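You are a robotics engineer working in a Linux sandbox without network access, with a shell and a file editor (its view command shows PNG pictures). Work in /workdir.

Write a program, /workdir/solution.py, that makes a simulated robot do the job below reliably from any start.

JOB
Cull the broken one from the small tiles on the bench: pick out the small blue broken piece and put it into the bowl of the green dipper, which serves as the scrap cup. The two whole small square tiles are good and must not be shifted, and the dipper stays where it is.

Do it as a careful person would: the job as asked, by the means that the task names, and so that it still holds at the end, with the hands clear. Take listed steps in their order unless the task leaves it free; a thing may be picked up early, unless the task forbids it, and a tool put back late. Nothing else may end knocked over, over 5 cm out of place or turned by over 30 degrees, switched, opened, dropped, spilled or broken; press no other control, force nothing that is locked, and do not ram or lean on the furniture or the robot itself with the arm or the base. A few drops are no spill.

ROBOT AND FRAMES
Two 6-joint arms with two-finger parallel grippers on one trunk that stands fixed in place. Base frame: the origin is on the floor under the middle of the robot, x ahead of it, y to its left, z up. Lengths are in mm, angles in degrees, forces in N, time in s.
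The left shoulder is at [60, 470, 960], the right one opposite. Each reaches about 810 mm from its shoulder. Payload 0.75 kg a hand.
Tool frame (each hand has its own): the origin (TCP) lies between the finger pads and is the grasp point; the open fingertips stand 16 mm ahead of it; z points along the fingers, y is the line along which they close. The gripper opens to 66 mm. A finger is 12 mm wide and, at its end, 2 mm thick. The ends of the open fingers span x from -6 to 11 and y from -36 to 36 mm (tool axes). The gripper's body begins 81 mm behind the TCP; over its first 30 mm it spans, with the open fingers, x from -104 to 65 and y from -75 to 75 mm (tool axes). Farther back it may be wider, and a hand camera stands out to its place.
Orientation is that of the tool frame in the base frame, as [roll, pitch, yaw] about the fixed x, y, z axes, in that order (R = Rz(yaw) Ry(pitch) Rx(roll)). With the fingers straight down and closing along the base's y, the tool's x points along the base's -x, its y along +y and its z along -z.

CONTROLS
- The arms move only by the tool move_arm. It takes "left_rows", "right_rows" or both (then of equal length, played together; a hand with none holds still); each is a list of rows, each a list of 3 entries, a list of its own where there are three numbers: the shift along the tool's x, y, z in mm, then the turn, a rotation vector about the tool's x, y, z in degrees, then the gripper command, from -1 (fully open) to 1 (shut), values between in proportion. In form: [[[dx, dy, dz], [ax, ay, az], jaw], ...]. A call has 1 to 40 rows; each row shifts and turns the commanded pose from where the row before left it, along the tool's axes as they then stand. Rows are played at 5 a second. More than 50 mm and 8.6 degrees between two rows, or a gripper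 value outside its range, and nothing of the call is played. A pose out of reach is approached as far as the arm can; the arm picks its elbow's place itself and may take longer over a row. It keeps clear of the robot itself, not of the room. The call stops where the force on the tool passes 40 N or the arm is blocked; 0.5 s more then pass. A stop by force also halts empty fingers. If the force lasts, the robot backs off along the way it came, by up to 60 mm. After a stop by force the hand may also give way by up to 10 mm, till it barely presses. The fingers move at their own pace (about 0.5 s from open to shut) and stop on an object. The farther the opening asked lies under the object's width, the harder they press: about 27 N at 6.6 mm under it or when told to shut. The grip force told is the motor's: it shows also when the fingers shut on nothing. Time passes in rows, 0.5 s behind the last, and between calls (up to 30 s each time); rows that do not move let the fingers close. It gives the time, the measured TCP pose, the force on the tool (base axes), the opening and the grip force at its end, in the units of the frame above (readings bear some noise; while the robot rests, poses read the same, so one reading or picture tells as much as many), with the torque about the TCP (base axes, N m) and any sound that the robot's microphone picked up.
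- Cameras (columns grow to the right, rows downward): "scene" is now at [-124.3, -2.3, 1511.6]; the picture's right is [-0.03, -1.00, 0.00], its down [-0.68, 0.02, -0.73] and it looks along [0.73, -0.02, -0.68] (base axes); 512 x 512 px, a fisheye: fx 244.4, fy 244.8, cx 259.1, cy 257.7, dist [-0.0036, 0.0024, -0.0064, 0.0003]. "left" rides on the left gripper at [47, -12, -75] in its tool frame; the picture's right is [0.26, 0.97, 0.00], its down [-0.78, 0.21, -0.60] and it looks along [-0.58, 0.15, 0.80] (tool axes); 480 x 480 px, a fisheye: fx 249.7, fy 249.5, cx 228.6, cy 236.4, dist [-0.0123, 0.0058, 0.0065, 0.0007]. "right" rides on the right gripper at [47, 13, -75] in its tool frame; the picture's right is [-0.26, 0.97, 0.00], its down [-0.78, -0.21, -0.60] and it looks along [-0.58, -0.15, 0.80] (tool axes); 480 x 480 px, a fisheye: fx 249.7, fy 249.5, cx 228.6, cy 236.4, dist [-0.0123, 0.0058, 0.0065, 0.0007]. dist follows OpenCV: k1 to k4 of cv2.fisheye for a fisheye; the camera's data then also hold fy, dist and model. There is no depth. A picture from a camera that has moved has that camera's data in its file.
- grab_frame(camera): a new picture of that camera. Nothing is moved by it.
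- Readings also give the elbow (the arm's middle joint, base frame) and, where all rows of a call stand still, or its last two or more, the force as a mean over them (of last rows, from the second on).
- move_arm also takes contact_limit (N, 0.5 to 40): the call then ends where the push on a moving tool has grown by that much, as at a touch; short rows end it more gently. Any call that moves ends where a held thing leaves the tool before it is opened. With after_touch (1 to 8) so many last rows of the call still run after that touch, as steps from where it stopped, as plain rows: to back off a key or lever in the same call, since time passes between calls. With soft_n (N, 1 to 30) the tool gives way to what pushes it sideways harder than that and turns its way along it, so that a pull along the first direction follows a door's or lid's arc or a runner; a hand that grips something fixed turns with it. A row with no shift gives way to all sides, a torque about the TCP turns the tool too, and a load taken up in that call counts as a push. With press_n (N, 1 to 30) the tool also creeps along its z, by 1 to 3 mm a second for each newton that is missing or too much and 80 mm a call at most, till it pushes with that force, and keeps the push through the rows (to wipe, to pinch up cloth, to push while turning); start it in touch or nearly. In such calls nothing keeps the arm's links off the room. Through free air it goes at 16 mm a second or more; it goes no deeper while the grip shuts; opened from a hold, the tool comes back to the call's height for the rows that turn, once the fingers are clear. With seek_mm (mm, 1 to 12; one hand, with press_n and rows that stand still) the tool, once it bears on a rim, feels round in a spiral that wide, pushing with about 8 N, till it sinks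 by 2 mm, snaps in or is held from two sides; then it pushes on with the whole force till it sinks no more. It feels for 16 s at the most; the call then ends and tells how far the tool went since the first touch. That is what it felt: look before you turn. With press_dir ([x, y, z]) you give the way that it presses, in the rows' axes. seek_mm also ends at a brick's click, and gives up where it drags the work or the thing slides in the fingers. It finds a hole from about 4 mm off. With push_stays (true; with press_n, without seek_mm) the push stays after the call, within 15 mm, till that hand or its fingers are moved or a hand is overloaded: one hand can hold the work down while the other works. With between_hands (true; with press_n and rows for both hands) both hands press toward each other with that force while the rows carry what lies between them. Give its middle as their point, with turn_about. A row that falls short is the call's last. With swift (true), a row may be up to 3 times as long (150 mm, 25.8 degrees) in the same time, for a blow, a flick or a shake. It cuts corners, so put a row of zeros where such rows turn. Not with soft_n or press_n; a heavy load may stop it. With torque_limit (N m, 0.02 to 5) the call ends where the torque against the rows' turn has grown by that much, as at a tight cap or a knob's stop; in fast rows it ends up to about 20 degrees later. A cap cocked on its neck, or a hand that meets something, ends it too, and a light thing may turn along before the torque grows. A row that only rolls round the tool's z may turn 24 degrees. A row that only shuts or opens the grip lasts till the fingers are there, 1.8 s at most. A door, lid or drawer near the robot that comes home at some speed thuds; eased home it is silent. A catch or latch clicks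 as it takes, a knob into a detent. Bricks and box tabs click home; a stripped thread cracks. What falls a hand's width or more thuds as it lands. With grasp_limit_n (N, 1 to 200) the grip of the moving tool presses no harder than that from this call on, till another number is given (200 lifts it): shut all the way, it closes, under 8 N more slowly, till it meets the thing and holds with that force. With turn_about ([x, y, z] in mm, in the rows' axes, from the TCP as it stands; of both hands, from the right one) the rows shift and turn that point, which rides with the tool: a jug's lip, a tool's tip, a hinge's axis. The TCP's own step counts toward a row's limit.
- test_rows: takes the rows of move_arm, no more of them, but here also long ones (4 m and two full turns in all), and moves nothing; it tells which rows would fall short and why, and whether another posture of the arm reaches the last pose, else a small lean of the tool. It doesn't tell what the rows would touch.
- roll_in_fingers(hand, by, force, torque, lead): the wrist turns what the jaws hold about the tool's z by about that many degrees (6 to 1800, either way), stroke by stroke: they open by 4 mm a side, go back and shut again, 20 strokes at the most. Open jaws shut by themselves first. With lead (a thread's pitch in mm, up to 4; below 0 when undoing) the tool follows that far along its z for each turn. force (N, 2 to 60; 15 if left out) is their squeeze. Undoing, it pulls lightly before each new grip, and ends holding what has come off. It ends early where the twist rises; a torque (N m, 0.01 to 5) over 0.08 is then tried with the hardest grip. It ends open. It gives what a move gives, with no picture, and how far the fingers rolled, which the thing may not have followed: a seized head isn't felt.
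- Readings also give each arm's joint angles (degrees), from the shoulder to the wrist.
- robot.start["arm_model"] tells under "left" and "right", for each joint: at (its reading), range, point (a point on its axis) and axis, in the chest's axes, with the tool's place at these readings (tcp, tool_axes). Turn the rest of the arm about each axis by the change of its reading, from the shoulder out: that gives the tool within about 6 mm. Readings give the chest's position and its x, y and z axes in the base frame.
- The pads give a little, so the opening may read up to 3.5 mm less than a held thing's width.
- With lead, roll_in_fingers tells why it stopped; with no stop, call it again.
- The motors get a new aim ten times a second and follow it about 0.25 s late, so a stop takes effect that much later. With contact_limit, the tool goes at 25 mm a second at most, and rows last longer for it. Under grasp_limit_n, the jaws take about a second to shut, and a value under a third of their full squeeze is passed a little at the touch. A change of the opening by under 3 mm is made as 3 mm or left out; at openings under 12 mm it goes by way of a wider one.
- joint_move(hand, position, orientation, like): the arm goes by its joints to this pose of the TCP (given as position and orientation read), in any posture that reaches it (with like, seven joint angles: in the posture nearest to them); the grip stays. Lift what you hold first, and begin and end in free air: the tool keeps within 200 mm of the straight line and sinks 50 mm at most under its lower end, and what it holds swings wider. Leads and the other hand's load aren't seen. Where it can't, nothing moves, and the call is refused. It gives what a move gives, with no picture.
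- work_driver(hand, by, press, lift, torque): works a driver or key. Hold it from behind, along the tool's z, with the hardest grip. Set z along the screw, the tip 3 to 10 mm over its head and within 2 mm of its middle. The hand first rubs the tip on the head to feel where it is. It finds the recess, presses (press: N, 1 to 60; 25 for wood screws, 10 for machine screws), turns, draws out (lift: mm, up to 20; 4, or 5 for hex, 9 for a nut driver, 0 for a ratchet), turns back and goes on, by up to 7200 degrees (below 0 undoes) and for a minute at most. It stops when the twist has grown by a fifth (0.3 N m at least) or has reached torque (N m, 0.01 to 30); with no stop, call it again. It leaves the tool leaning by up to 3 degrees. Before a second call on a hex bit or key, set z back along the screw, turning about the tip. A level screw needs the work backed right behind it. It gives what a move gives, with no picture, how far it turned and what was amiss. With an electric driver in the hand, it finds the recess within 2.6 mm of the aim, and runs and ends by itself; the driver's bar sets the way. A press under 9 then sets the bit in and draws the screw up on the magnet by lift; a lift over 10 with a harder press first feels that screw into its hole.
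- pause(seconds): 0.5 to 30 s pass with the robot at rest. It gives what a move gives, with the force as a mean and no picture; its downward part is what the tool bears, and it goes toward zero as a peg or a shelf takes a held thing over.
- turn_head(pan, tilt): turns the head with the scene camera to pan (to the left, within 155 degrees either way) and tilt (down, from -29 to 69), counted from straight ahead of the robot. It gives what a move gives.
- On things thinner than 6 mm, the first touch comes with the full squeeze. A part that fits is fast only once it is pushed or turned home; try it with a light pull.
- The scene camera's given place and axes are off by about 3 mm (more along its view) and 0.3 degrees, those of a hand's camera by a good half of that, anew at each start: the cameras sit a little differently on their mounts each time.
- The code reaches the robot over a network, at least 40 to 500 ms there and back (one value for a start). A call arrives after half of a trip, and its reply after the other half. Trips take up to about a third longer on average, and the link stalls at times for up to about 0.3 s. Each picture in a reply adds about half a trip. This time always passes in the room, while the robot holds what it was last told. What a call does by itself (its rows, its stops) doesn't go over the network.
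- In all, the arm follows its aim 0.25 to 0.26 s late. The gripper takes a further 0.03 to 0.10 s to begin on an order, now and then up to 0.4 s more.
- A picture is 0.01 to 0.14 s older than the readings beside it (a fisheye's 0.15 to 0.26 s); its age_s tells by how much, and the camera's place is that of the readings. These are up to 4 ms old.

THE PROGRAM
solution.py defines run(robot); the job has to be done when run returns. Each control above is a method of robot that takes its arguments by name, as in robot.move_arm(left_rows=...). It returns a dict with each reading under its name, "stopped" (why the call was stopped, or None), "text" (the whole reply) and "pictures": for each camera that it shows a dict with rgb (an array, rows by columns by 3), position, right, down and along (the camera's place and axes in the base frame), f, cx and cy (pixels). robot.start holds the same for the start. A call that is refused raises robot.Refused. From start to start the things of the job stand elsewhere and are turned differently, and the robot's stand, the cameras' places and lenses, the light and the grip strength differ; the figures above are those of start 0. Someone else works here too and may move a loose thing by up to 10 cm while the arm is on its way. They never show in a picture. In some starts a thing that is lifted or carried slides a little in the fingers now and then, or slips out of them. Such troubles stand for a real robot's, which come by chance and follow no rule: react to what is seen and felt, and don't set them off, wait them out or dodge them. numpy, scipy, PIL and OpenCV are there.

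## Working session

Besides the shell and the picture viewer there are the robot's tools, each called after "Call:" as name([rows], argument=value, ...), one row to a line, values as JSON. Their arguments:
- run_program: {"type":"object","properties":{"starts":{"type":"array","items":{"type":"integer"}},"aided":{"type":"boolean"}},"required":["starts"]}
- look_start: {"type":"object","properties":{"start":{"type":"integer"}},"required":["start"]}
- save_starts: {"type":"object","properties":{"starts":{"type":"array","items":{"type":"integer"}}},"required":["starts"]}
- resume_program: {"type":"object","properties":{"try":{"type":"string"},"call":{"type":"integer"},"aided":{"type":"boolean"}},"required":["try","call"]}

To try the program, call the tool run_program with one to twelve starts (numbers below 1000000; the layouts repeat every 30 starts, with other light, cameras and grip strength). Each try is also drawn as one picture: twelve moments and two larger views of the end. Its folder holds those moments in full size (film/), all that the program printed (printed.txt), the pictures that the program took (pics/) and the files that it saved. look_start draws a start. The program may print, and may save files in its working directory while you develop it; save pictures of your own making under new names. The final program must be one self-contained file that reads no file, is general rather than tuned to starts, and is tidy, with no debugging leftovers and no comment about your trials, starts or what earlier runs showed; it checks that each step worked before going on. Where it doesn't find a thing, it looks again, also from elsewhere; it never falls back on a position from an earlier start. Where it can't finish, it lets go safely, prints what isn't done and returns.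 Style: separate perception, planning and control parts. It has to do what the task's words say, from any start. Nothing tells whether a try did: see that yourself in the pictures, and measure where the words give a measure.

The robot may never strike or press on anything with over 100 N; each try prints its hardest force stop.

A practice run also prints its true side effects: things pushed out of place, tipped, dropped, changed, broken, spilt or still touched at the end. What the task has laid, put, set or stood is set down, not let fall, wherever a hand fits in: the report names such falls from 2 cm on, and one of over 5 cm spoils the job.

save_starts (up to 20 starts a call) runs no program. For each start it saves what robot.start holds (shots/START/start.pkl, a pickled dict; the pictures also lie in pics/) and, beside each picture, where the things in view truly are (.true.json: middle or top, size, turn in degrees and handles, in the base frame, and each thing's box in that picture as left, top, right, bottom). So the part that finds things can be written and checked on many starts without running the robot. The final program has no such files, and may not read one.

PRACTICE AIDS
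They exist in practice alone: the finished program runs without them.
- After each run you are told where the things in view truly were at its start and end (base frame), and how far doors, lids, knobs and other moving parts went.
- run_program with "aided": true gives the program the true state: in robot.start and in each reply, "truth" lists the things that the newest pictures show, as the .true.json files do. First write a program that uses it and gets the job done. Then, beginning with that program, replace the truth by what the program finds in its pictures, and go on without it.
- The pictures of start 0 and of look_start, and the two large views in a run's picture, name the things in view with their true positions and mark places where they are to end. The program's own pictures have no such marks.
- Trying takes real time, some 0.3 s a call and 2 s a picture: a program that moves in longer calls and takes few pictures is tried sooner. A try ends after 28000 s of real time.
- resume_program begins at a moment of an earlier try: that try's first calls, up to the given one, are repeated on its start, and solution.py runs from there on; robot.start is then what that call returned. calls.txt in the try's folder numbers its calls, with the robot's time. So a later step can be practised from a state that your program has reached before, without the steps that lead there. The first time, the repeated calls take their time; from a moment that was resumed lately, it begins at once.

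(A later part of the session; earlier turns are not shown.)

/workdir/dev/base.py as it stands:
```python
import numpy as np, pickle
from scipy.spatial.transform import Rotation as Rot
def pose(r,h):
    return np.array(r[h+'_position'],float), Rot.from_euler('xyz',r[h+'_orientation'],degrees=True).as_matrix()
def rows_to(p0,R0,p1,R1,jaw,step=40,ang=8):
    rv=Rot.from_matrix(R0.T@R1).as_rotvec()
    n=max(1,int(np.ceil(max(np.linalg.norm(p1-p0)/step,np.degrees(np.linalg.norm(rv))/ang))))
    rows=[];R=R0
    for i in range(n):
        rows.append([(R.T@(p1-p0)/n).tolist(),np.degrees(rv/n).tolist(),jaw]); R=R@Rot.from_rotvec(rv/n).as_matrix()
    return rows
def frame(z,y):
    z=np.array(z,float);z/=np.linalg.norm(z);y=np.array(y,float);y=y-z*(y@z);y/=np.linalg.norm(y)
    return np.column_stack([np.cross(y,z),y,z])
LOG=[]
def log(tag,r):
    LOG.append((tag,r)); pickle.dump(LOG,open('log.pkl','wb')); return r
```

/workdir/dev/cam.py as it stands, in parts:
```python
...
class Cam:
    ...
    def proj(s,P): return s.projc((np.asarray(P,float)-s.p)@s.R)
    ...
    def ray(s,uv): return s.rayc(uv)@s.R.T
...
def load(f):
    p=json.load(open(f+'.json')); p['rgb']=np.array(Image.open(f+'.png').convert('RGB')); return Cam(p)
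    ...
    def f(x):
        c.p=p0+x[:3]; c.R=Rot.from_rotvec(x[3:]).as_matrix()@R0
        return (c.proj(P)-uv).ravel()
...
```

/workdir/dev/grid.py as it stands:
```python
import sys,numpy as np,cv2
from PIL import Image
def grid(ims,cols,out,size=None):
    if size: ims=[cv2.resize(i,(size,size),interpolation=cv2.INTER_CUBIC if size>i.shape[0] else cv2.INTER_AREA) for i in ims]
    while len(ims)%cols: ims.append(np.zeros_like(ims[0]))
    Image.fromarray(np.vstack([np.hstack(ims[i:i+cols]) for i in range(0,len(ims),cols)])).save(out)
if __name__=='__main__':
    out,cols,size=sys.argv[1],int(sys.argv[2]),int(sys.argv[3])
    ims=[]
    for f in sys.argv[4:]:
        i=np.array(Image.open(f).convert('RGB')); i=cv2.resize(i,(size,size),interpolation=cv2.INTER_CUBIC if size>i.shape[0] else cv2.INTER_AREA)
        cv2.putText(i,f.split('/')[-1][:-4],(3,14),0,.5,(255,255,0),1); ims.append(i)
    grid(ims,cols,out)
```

View /workdir/v.png

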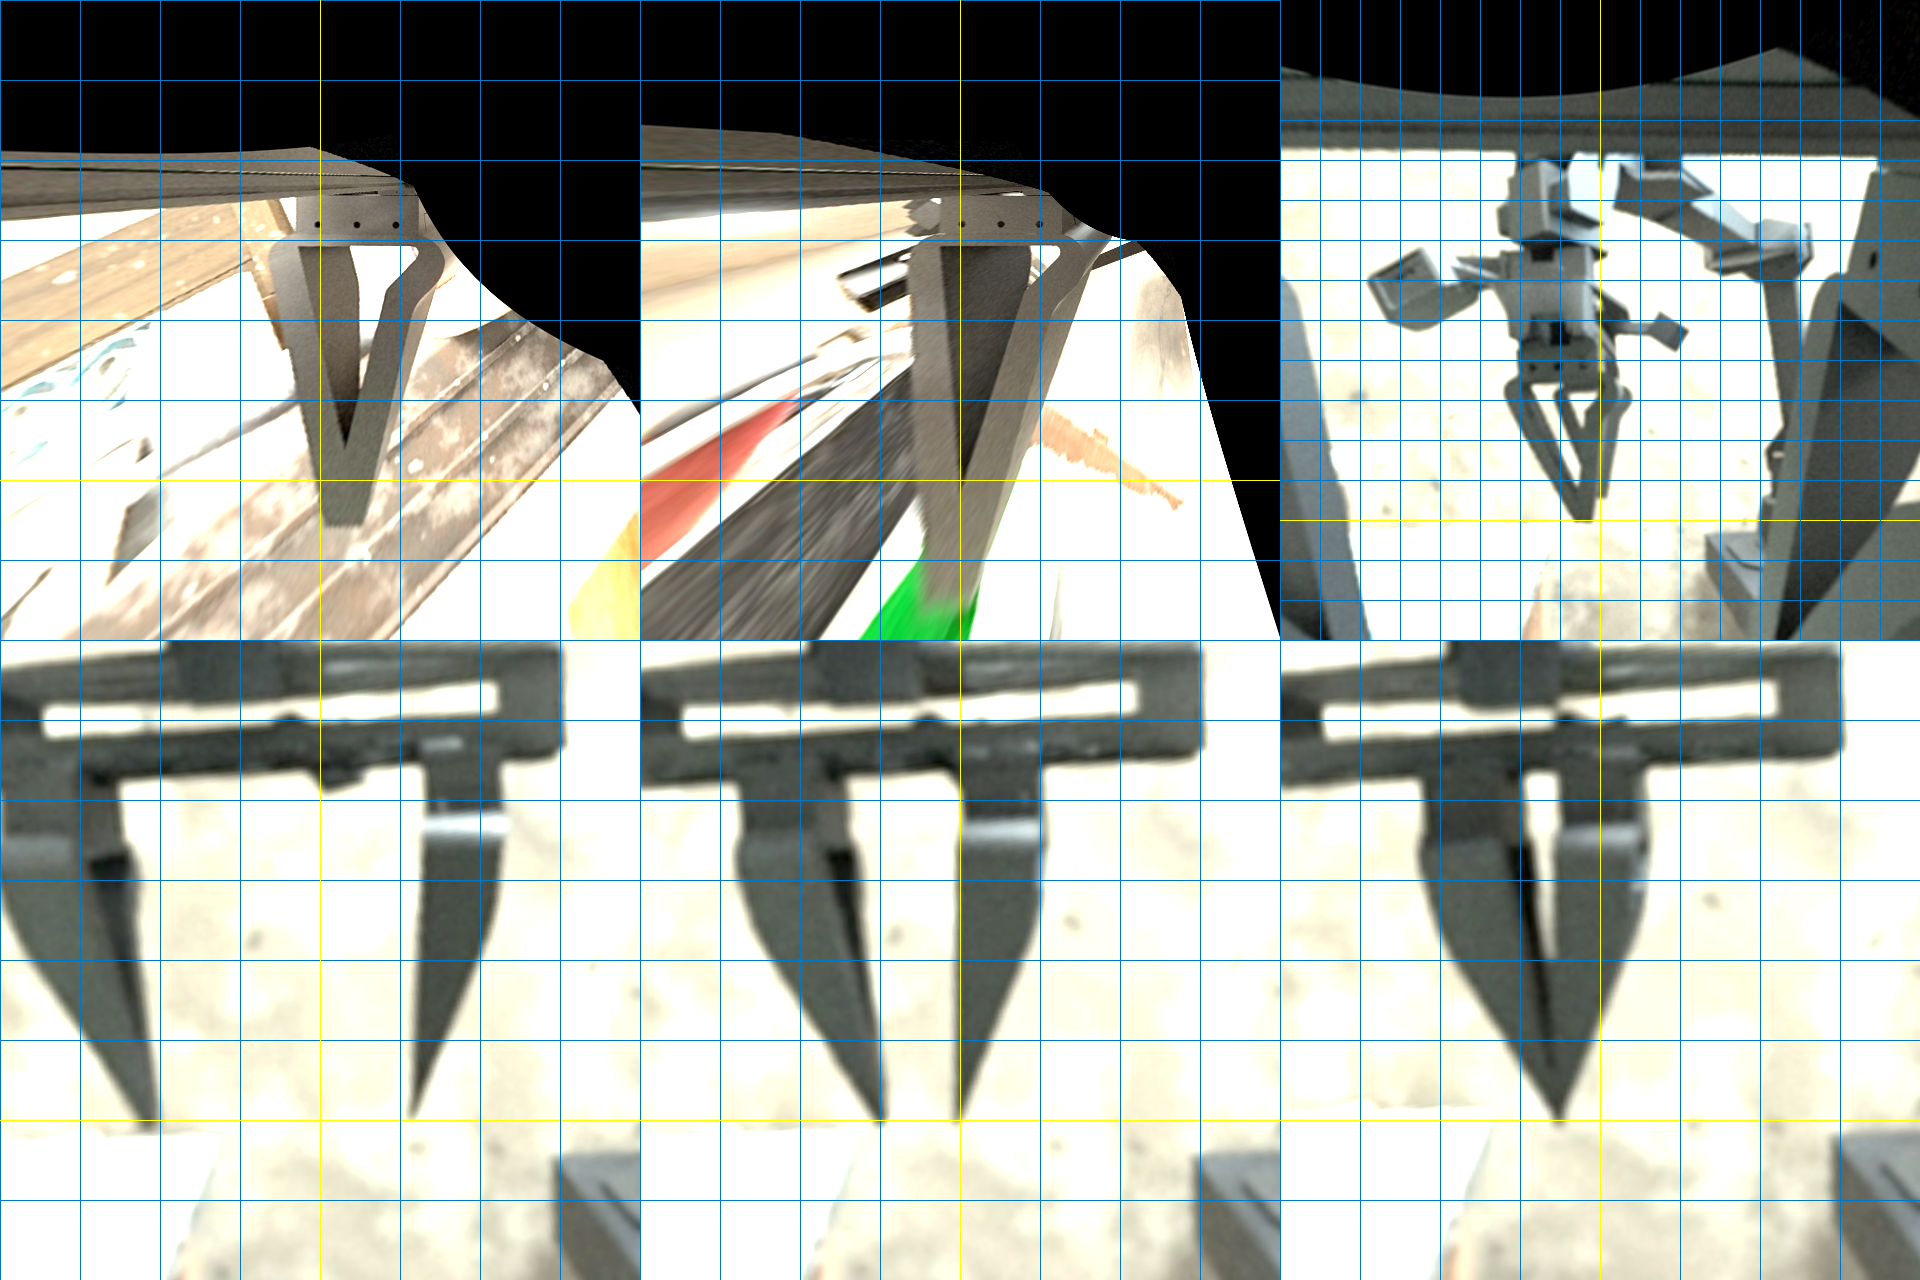

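```bash
cd /workdir; cat dev/base.py > solution.py; cat >> solution.py <<'E'
def run(robot):
    r=robot.start; log('start',r)
    aim=None
    def show(tag,h='right'):
        p1,R1=pose(r,h)
        print(f'{tag:10s}','err',(p1-aim[0]).round(1),np.degrees(Rot.from_matrix(R1@aim[1].T).as_rotvec()).round(1),r[h+'_force'],r['stopped'],r['clock'])
    def go(p,R,jaw=-1,step=40,still=0,tag='go',**k):
        nonlocal r,aim
        p0,R0=aim if aim else pose(r,'right')
        aim=(np.array(p,float),R)
        r=log('go',robot.move_arm(right_rows=rows_to(p0,R0,aim[0],R,jaw,step)+[[[0,0,0],[0,0,0],jaw]]*still,**k)); show(tag)
    def pause(t):
        nonlocal r
        r=robot.pause(seconds=t); show('pause')
    D=frame([0.1,0.5,-1],[-1,0,0])
    go([480,-150,1000],D)
    for i in range(4): pause(.5)
    pause(3)
    for i in range(3): go(aim[0],D,tag='zero')
    go([490,-140,950],D,step=10,tag='slow'); pause(.5); pause(1)
    for d in [(0,0,-2),(0,0,-2),(0,0,-2),(0,0,2),(0,0,2),(0,0,2),(2,0,0),(2,0,0),(-2,0,0),(-2,0,0),(0,2,0),(0,2,0),(0,-2,0),(0,-2,0),(0,0,-5),(0,0,5),(5,0,0),(-5,0,0),(0,5,0),(0,-5,0)]:
        go(aim[0]+d,D,tag=str(d).replace(' ',''))
    pause(2)
    go([490,-140,1000],D,still=5,tag='up+still'); pause(1)
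    go([490,-140,950],D,still=5,tag='dn+still'); pause(1)
    go([490,-140,1000],D,step=5,tag='up slow'); pause(1)
    go([490,-140,950],D,step=5,tag='dn slow'); pause(1)
    go([490,-140,1000],D,step=2,tag='up vslow'); pause(1)
    go([490,-140,950],D,step=2,tag='dn vslow'); pause(1)
    go([490,-140,930],D,step=5,tag='dn cl',contact_limit=8); pause(1)
    go(aim[0],D,jaw=0,tag='jaw'); go(aim[0],D,jaw=-1,tag='jaw');pause(1)
    print(r['text'])
E
```

```text
(no output)
```

Call:
run_program(starts=[20])

```text
start 20: the program ran to its end; ended at 76 s after 50 calls; force stops 0; side effects: none; picture: runs/005_start20/film.png
truly, at the start (base frame, mm): broken tile piece middle [503.0, -133.0, 891.0], turned -90.0 degrees; green dipper middle [488.0, 25.0, 871.0], turned -74.0 degrees; small diamond tile middle [500.0, -130.0, 874.0], turned -90.0 degrees; small flower tile middle [500.0, -130.0, 858.0], turned -90.0 degrees; stirring stick middle [610.0, -197.0, 1006.0], turned -115.0 degrees; ladle middle [481.0, 381.0, 973.0], turned 99.0 degrees
truly, at the end (base frame, mm): broken tile piece middle [503.0, -133.0, 891.0], turned -90.0 degrees; green dipper middle [488.0, 25.0, 871.0], turned -74.0 degrees; small diamond tile middle [500.0, -130.0, 874.0], turned -90.0 degrees; small flower tile middle [500.0, -130.0, 858.0], turned -90.0 degrees; stirring stick middle [610.0, -197.0, 1006.0], turned -115.0 degrees; grey rag middle [699.0, -264.0, 1017.0], turned -120.0 degrees; round wooden lid middle [750.0, -170.0, 986.0], turned -90.0 degrees; rusty corner iron middle [758.0, -45.0, 1016.0], turned -78.0 degrees; upturned steel tray middle [788.0, -85.0, 912.0], turned -90.0 degrees; wooden lath middle [535.0, -490.0, 858.0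], turned -102.0 degrees; ladle middle [481.0, 381.0, 973.0], turned 99.0 degrees; pink pot middle [850.0, -227.0, 1073.0], turned -90.0 degrees; grey bottle middle [774.0, 197.0, 1008.0], turned -176.0 degrees
)    err [-1.1  1.  -2.7] [0.3 0.5 0.1] [-5.9, -3.0, -2.2] None 32.3
(5,0,0)    err [-2.9  1.   2.1] [0.5 0.3 0.1] [-17.0, -8.9, -3.9] None 33.2
(-5,0,0)   err [ 1.4  0.1 -0.6] [0.4 0.5 0. ] [10.0, 4.8, 4.3] None 34.1
(0,5,0)    err [-1.7 -1.5 -1.5] [0.3 0.7 0.1] [-11.7, -8.8, -1.9] None 34.9
(0,-5,0)   err [-0.5  2.1 -1.6] [0.2 0.5 0.1] [6.1, 4.1, 2.1] None 35.8
pause      err [-0.6  1.8 -2. ] [ 0.2  0.5 -0. ] [4.9, 3.2, 1.3] None 38.4
up+still   err [ -1.3   1.1 -18.3] [-0.5  2.1  0.1] [-0.6, 0.0, -8.2] None 40.5
pause      err [ -1.    1.  -17.3] [-0.4  2.   0.1] [-0.1, 1.6, -6.3] None 42.1
dn+still   err [0.5 1.  3.6] [0.5 0.  0. ] [5.0, 2.9, 4.3] None 44.1
pause      err [0.2 1.  3. ] [0.4 0.1 0.1] [3.4, 1.8, 4.1] None 45.8
up slow    err [ -1.7   0.4 -19.5] [-0.5  2.2  0.1] [-1.1, -0.1, -9.2] None 48.4
pause      err [ -1.4   0.5 -18.4] [-0.4  2.1  0.1] [-0.8, 1.2, -7.4] None 50.1
dn slow    err [0.8 0.8 4.9] [ 0.5 -0.1 -0. ] [4.4, 2.8, 7.8] None 52.8
pause      err [0.3 0.3 3.8] [ 0.4  0.  -0.1] [5.2, 2.4, 4.9] None 54.4
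up vslow   err [ -0.7   0.4 -15.8] [-0.4  1.9  0.1] [-3.5, -1.6, -7.5] None 60.2
pause      err [ -0.5   0.4 -14.7] [-0.4  1.8  0.1] [-2.3, -0.7, -7.8] None 61.8
dn vslow   err [ 0.9 -0.1  5.2] [ 0.5 -0.1 -0. ] [3.9, 1.8, 5.2] None 67.5
pause      err [ 0.5 -0.2  4.4] [ 0.5 -0.1 -0.1] [2.5, 2.3, 4.1] None 69.1
dn cl      err [1.4 0.7 7.3] [ 0.7 -0.3 -0. ] [3.4, 1.3, 6.4] None 70.6
pause      err [1.1 0.5 6.2] [ 0.6 -0.2  0. ] [1.5, 0.3, 5.4] None 72.2
jaw        err [0.8 0.4 5.7] [ 0.6 -0.1 -0. ] [4.0, 1.4, 5.1] None 73.3
jaw        err [0.6 0.5 5.5] [ 0.6 -0.1 -0. ] [-3.1, -1.0, 3.7] None 74.4
pause      err [0.4 0.4 5.1] [0.6 0.  0. ] [-3.4, -1.6, 2.5] None 76.0
clock: 76.0
left_position: [271.6, 102.5, 1101.0]
left_orientation: [179.2, -0.4, 179.9]
left_force: [0.8, -0.1, 0.1]
left_mean force: [-0.01, 0.26, -0.01]
left_moment: [-0.03, -0.04, 0.01]
left_width: 65.9
left_finger_force: 0.1
left_joint angles: [60.1, 14.9, 0.0, 62.4, 0.0, 103.6, 60.0]
left_elbow: [126.9, 352.9, 1234.9]
right_position: [490.4, -139.6, 935.1]
right_orientation: [-174.9, 27.2, -90.0]
right_force: [-3.4, -1.6, 2.5]
right_mean force: [-2.84, -1.21, 3.11]
right_moment: [-0.03, -0.17, -0.04]
right_width: 65.9
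right_finger_force: 0.0
right_joint angles: [30.1, 27.2, 0.0, 79.7, 24.6, 56.6, -69.4]
right_elbow: [225.1, -374.1, 1199.1]
chest position: [0.1, -0.1, 959.8]
chest axes: [[1.0, 0.0, 0.0], [0.0, 1.0, 0.0], [0.0, 0.0, 1.0]]
head pan, tilt: [-28.0, 49.5]
```

```bash
cd /workdir; head -32 runs/005_start20/printed.txt
```

```text
go         err [-2.7 -1.1  1.6] [ 0.2  0.3 -0.4] [-16.9, -9.3, -5.5] None 3.0
pause      err [-1.8 -0.8  1.8] [ 0.4  0.2 -0. ] [-15.5, -8.7, -5.5] None 4.2
pause      err [-1.6 -0.8  1.9] [ 0.4  0.2 -0. ] [-15.6, -6.2, -5.0] None 5.3
pause      err [-1.4 -0.8  2.1] [ 0.4  0.2 -0. ] [-14.0, -6.9, -3.8] None 6.4
pause      err [-1.4 -0.7  2.3] [ 0.4  0.2 -0. ] [-13.1, -6.2, -3.8] None 7.6
pause      err [-1.  -0.7  2.4] [ 0.4  0.1 -0. ] [-8.8, -5.4, -1.8] None 11.2
zero       err [-1.  -0.7  2.4] [ 0.4  0.1 -0. ] [-9.2, -3.9, -0.9] None 12.1
zero       err [-0.9 -0.7  2.4] [ 0.4  0.1 -0. ] [-8.7, -5.0, -1.8] None 12.9
zero       err [-0.7 -0.6  2.3] [ 0.4  0.1 -0. ] [-7.8, -4.1, -1.5] None 13.8
slow       err [ 1.6 -0.8  6.9] [ 0.6 -0.3 -0.1] [2.3, -0.5, 5.7] None 15.7
pause      err [ 1.5 -0.6  6.4] [ 0.6 -0.2 -0.1] [1.5, 0.4, 6.3] None 16.8
pause      err [ 1.3 -0.6  5.9] [ 0.6 -0.2 -0.2] [0.4, -0.4, 4.5] None 18.4
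(0,0,-2)   err [ 1.4 -0.4  6.8] [ 0.6 -0.3 -0.1] [2.9, 1.0, 6.6] None 19.3
(0,0,-2)   err [ 1.2 -0.4  6.7] [ 0.6 -0.3 -0. ] [4.1, 2.6, 6.1] None 20.1
(0,0,-2)   err [ 1.  -0.5  6.7] [ 0.7 -0.3 -0.1] [2.6, 1.6, 6.4] None 21.0
(0,0,2)    err [ 0.9 -0.4  4.1] [ 0.6 -0.2 -0.1] [-5.5, -3.6, 1.7] None 21.9
(0,0,2)    err [ 0.2 -0.8  2. ] [ 0.6  0.  -0.1] [-8.2, -4.9, -0.1] None 22.7
(0,0,2)    err [-0.9 -1.  -0.1] [ 0.4  0.4 -0.1] [-15.0, -9.2, -3.1] None 23.6
(2,0,0)    err [-2.  -0.3  1.9] [ 0.5  0.3 -0.1] [-17.7, -9.4, -3.5] None 24.4
(2,0,0)    err [-2.8  0.6  1.9] [0.5 0.3 0. ] [-16.8, -9.4, -4.2] None 25.3
(-2,0,0)   err [-0.6  0.7  1.9] [0.5 0.3 0. ] [-4.2, -3.2, 1.1] None 26.2
(-2,0,0)   err [1.2 0.5 0.8] [0.5 0.3 0. ] [8.5, 3.7, 4.5] None 27.0
(0,2,0)    err [0.  0.1 0.6] [ 0.5  0.4 -0. ] [1.5, 0.3, 2.8] None 27.9
(0,2,0)    err [-1.  -1.   0.3] [ 0.4  0.5 -0.1] [-10.9, -7.1, -2.5] None 28.8
(0,-2,0)   err [-0.9  1.1  0.4] [ 0.4  0.5 -0.1] [-2.6, -2.5, 0.4] None 29.6
(0,-2,0)   err [-0.4  2.5  0.4] [0.4 0.4 0.1] [5.7, 4.4, 2.9] None 30.5
(0,0,-5)   err [0.  1.5 2.7] [0.4 0.2 0.1] [7.0, 4.2, 5.0] None 31.5
(0,0,5)    err [-1.1  1.  -2.7] [0.3 0.5 0.1] [-5.9, -3.0, -2.2] None 32.3
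(5,0,0)    err [-2.9  1.   2.1] [0.5 0.3 0.1] [-17.0, -8.9, -3.9] None 33.2
(-5,0,0)   err [ 1.4  0.1 -0.6] [0.4 0.5 0. ] [10.0, 4.8, 4.3] None 34.1
(0,5,0)    err [-1.7 -1.5 -1.5] [0.3 0.7 0.1] [-11.7, -8.8, -1.9] None 34.9
(0,-5,0)   err [-0.5  2.1 -1.6] [0.2 0.5 0.1] [6.1, 4.1, 2.1] None 35.8
```

```bash
cd /workdir/dev; cat > t3.py <<'E'
from cam import *
from grid import grid
d='../runs/004_start20/pics/'
def basis(n):
    a=np.cross(n,[1,0,0.]);a/=np.linalg.norm(a);return a,np.cross(n,a)
ims=[]
yaw=np.radians(-74); t=np.radians(21)
h=np.array([np.cos(yaw),np.sin(yaw),0]); n0=h*np.sin(t)+np.array([0,0,np.cos(t)])
hx=h*np.cos(t)-np.array([0,0,np.sin(t)])
C0=np.array([488,25,871])-49.5*hx+33*n0
print(C0,n0)
for name in ['006_left','008_left','016_left','019_left','036_right','034_right']:
    c=load(d+name); f=c.rgb.astype(float)
    s=(f[...,1]-np.maximum(f[...,0],f[...,2]))/(f[...,1]+10)
    m=(s>.45).astype(np.uint8); n,l,st,_=cv2.connectedComponentsWithStats(m); m=(l==1+st[1:,4].argmax()).astype(np.uint8)
    P=max(cv2.findContours(m,cv2.RETR_EXTERNAL,cv2.CHAIN_APPROX_NONE)[0],key=len)[:,0].astype(float)
    rays=c.ray(P); RR=39
    def fun(x):
        n=Rot.from_rotvec([x[3],x[4],0]).apply(n0); C=C0+x[:3]
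        X=c.p+rays*(((C-c.p)@n)/(rays@n))[:,None]; v=X-C; Q=C+RR*v/np.linalg.norm(v,axis=1)[:,None]
        a=np.cross(n,Q-C)/RR; uv=c.proj(Q); tg=c.proj(Q+a*.1)-uv; tg/=np.linalg.norm(tg,axis=1)[:,None]
        return (P-uv)[:,0]*tg[:,1]-(P-uv)[:,1]*tg[:,0]
    r0=rays.mean(0); r0/=np.linalg.norm(r0)
    x0=np.r_[c.p+r0*np.linalg.norm(C0-c.p)-C0,0,0]
    r=least_squares(fun,x0,x_scale=[1,1,1,.01,.01],loss='cauchy',f_scale=.7)
    n=Rot.from_rotvec([r.x[3],r.x[4],0]).apply(n0); C=C0+r.x[:3]
    print(name,r.x[:3].round(1),np.degrees(r.x[3:]).round(1),np.median(abs(r.fun)).round(2),np.linalg.norm(C-c.p),np.linalg.norm(C0-c.p),np.degrees(np.arccos(-r0@n)))
    im=c.rgb.copy(); a,b=basis(n); th=np.linspace(0,2*np.pi,60)[:,None]
    ctr=c.proj(C-30*n); k=640/(1.9*250*92/np.linalg.norm(C-30*n-c.p))
    M=np.array([[k,0,320-k*ctr[0]],[0,k,320-k*ctr[1]]]); im=cv2.warpAffine(im,M,(640,640),flags=cv2.INTER_CUBIC)
    for rad,z in [(39,0),(40.5,0),(44,-14),(46,-30),(45,-44),(40,-56),(34,-62),(26,-66)]:
        uv=c.proj(C+z*n+rad*(np.cos(th)*a+np.sin(th)*b))*k+M[:,2]
        for p in uv: cv2.circle(im,tuple(int(round(v)) for v in p),1,(255,0,0),-1)
    ims.append(im)
grid(ims,3,'../v.png')
E
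python3 t3.py
```

```text
[478.52190941  58.05403001 919.54736758] [ 0.09877959 -0.34448538  0.93358043]
006_left [ 0.1 -5.9 -8.5] [-5.4  6.2] 0.36 185.64276336648123 179.1763454871614 41.701386916164026
008_left [ 0.2 -4.6 -0.3] [-4.3  5.9] 0.25 132.6454623691264 130.60664869488627 40.85832300698335
016_left [11.  -2.1 -3.4] [-3.7  8.1] 0.25 242.32979219304767 232.31251726529632 76.38377268622325
019_left [10.2 -1.5 -2.6] [-3.7  8.2] 0.3 240.75371279003076 231.95145438061198 76.72136175195322
036_right [ 3.3  4.7 -6.5] [-6.1  0.2] 0.4 186.00309198383843 178.028488520271 45.52025377954533
034_right [ 2.2  9.2 -8.4] [-4.3  1.2] 0.32 244.67821082366365 232.25165030617268 43.94175388256865
```

View /workdir/v.png

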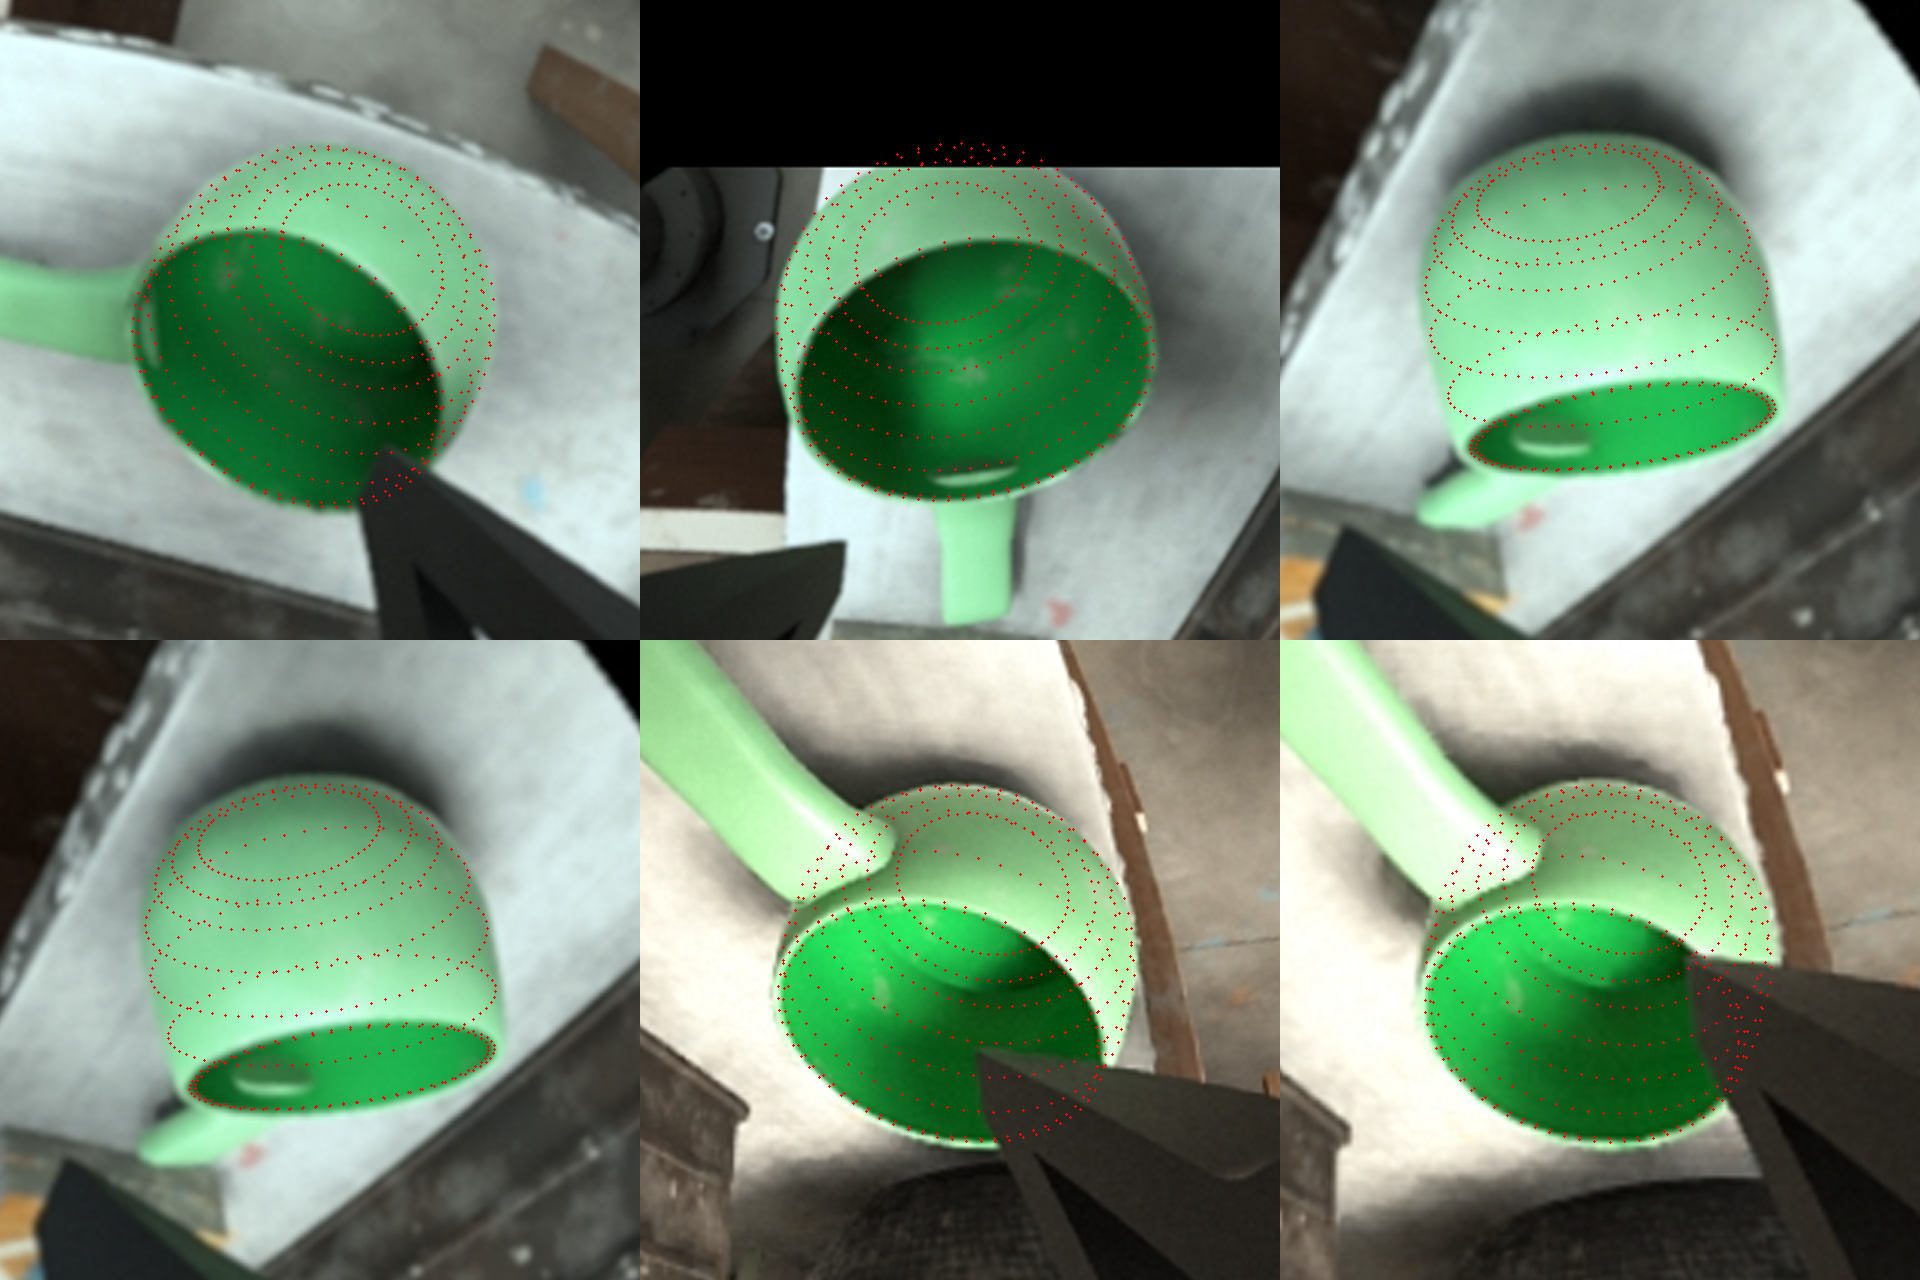

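```bash
cd /workdir/dev; cat > feas.py <<'E'
import numpy as np,json,glob
from scipy.spatial.transform import Rotation as Rot
from scipy.optimize import minimize
from base import frame
OUT=np.array([(0,0),(65.3,0),(42.6,43.6),(7.55,33.4)])-[30.6,17.6]
def seg(a,b,n): return np.linspace(a,b,n)
PP=np.vstack([seg([*OUT[i],z],[*OUT[(i+1)%4],z],12) for i in range(4) for z in(-9,9)]+[seg([*o,-9],[*o,9],5) for o in OUT])
def fingers(w):
    d=np.arange(0,70,3.);P=[]
    for s in(-1,1):
        for x in(-1,1):
            for o in(0,1):
                P.append(np.c_[3+x*(6+.22*d),s*(w/2+o*np.minimum(2+.38*d,22)),16-d])
    return np.vstack(P)
prof=np.array([(39,0),(43,-14),(45,-30),(44,-44),(39,-56),(33,-62),(24,-65),(0,-65)],float)
def wall(q):
    p=np.c_[np.hypot(q[:,0],q[:,1]),q[:,2]]; a=prof[:-1];e=prof[1:]-a
    t=np.clip(((p[:,None]-a)*e).sum(-1)/(e*e).sum(-1),0,1); d=np.linalg.norm(p[:,None]-a-t[...,None]*e,axis=-1).min(1)
    out=(p[:,1]<0)&(p[:,0]>np.interp(-p[:,1],-prof[:,1],prof[:,0]))
    return np.where(out,-d,d)-1
def solve(C,n,S,Rp,tp,w,margin):
    pts=np.vstack([PP@Rp.T+tp,fingers(w+6)]); B=frame(n,[0,1,0]); best=None
    d=(C-S)*[1,1,0];d/=np.linalg.norm(d)
    for lean in(20,50):
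      for roll in range(0,360,90):
        R0=frame(d*np.sin(np.radians(lean))-[0,0,np.cos(np.radians(lean))],np.cross(d,[0,0,1]))@Rot.from_euler('z',roll,degrees=True).as_matrix()
        def T(x): return C+x[:3],Rot.from_rotvec(x[3:]/50).as_matrix()@R0
        def con(x):
            p,R=T(x); q=(pts@R.T+p-C)@B
            c=wall(q); k=np.sort(c)[:12]-margin
            return np.r_[k,592-np.linalg.norm(p-200*R[:,2]-S),(-R[2,2]-.5)*100]
        r=minimize(lambda x:(T(x)[0]+T(x)[1]@tp)[2],np.r_[n*20-R0@tp,0,0,0],constraints={'type':'ineq','fun':con},method='SLSQP',options={'maxiter':60})
        p,R=T(r.x); q=(p+R@tp-C)@B
        if con(r.x).min()>-.5 and np.hypot(*q[:2])<25 and (best is None or r.fun<best[0]): best=(r.fun,np.degrees(np.arccos(-R[2,2])),q[2],((PP@Rp.T+tp)@R.T+p)[:,2].min())
    return np.round(best,0) if best else None
for s in [0,1,2,4,5,8,14,16,17,21,23,24,25,26,28]:
    th={t['name']:t for f in glob.glob(f'../shots/{s}/pics/*.true.json') for t in json.load(open(f))['things']}['green dipper']
    yaw=np.radians(th['yaw']);t=np.radians(th['tilt']);h=np.array([np.cos(yaw),np.sin(yaw),0]); n=h*np.sin(t)+[0,0,np.cos(t)]
    C=np.array(th['centre'])-49.5*(h*np.cos(t)-[0,0,np.sin(t)])+33*n
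    Re=np.diag([1.,-1,-1]); te=np.array([-3,2,12.])
    Rf=np.array([[0,1,0],[0,0,1],[1,0,0.]]); tf=np.array([3,0,22.])
    SR=np.array([60,-470,960]);SL=np.array([60,470,960])
    print(s,C.round(),'edgeR',solve(C,n,SR,Re,te,41,3),'edgeL',solve(C,n,SL,Re,te,41,3),'faceL',solve(C,n,SL,Rf,tf,18,3),'faceR',solve(C,n,SR,Rf,tf,18,3),flush=True)
E
time python3 feas.py
```

```text
0 [555.  51. 920.] edgeR [910.  43.  -8. 880.] edgeL [909.  24.  -8. 887.] faceL [895.  24. -21. 855.] faceR [896.  41. -23. 869.]
1 [511. 103. 920.] edgeR [911.  52.  -8. 878.] edgeL [909.  29.  -7. 885.] faceL [888.  23. -30. 860.] faceR [896.  44. -24. 870.]
2 [542.  69. 920.] edgeR [914.  47.  -1. 889.] edgeL [910.  30.  -8. 888.] faceL [888.  22. -29. 861.] faceR [912.  43.  -4. 874.]
4 [431.  61. 920.] edgeR [909.  28.  -7. 885.] edgeL [904.  17. -14. 888.] faceL [888.  21. -29. 860.] faceR [900.  20. -18. 861.]
5 [487.  42. 919.] edgeR [909.  32.  -7. 887.] edgeL [906.  27.  -5. 883.] faceL [888.  34. -28. 863.] faceR [888.  35. -28. 863.]
8 [465.  54. 920.] edgeR [910.  34.  -8. 883.] edgeL [909.  28.  -7. 885.] faceL [891.   6. -30. 856.] faceR [889.  29. -31. 864.]
14 [496.  38. 920.] edgeR [909.  33.  -7. 883.] edgeL [909.  22.  -8. 889.] faceL [895.  14. -23. 857.] faceR [893.  31. -25. 869.]
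16 [552. 107. 920.] edgeR [912.  55.  -7. 879.] edgeL [909.  28.  -7. 886.] faceL [890.  20. -30. 858.] faceR [903.  52. -16. 867.]
17 [529.  73. 920.] edgeR [913.  45.  -3. 888.] edgeL [903.  26. -16. 884.] faceL [888.  21. -29. 861.] faceR [908.  41.  -8. 869.]
21 [424. -28. 920.] edgeR [912.  34.  -3. 885.] edgeL [903.  26. -16. 884.] faceL [888.  21. -29. 861.] faceR [889.  12. -27. 858.]
23 [533. 112. 920.] edgeR [916.  57.   1. 882.] edgeL [913.  27.  -2. 889.] faceL [891.  12. -29. 857.] faceR [914.  51.  -1. 878.]
24 [510.  52. 920.] edgeR [911.  42.  -2. 884.] edgeL [904.  20. -15. 887.] faceL [888.  21. -29. 861.] faceR [908.  31.  -9. 869.]
25 [555.  14. 919.] edgeR [905.  36. -13. 880.] edgeL [908.  33.  -6. 882.] faceL [888.  28. -28. 862.] faceR [888.  34. -28. 863.]
26 [483. 137. 920.] edgeR [910.  48.  -8. 879.] edgeL [909.  29.  -7. 885.] faceL [888.  21. -29. 861.] faceR [899.  46. -19. 862.]
28 [578.  56. 920.] edgeR [909.  47. -10. 879.] edgeL [909.  34.  -7. 882.] faceL [892.  30. -27. 868.] faceR [898.  44. -22. 860.]
real	0m52.851s
user	0m52.771s
sys	0m0.124s
```

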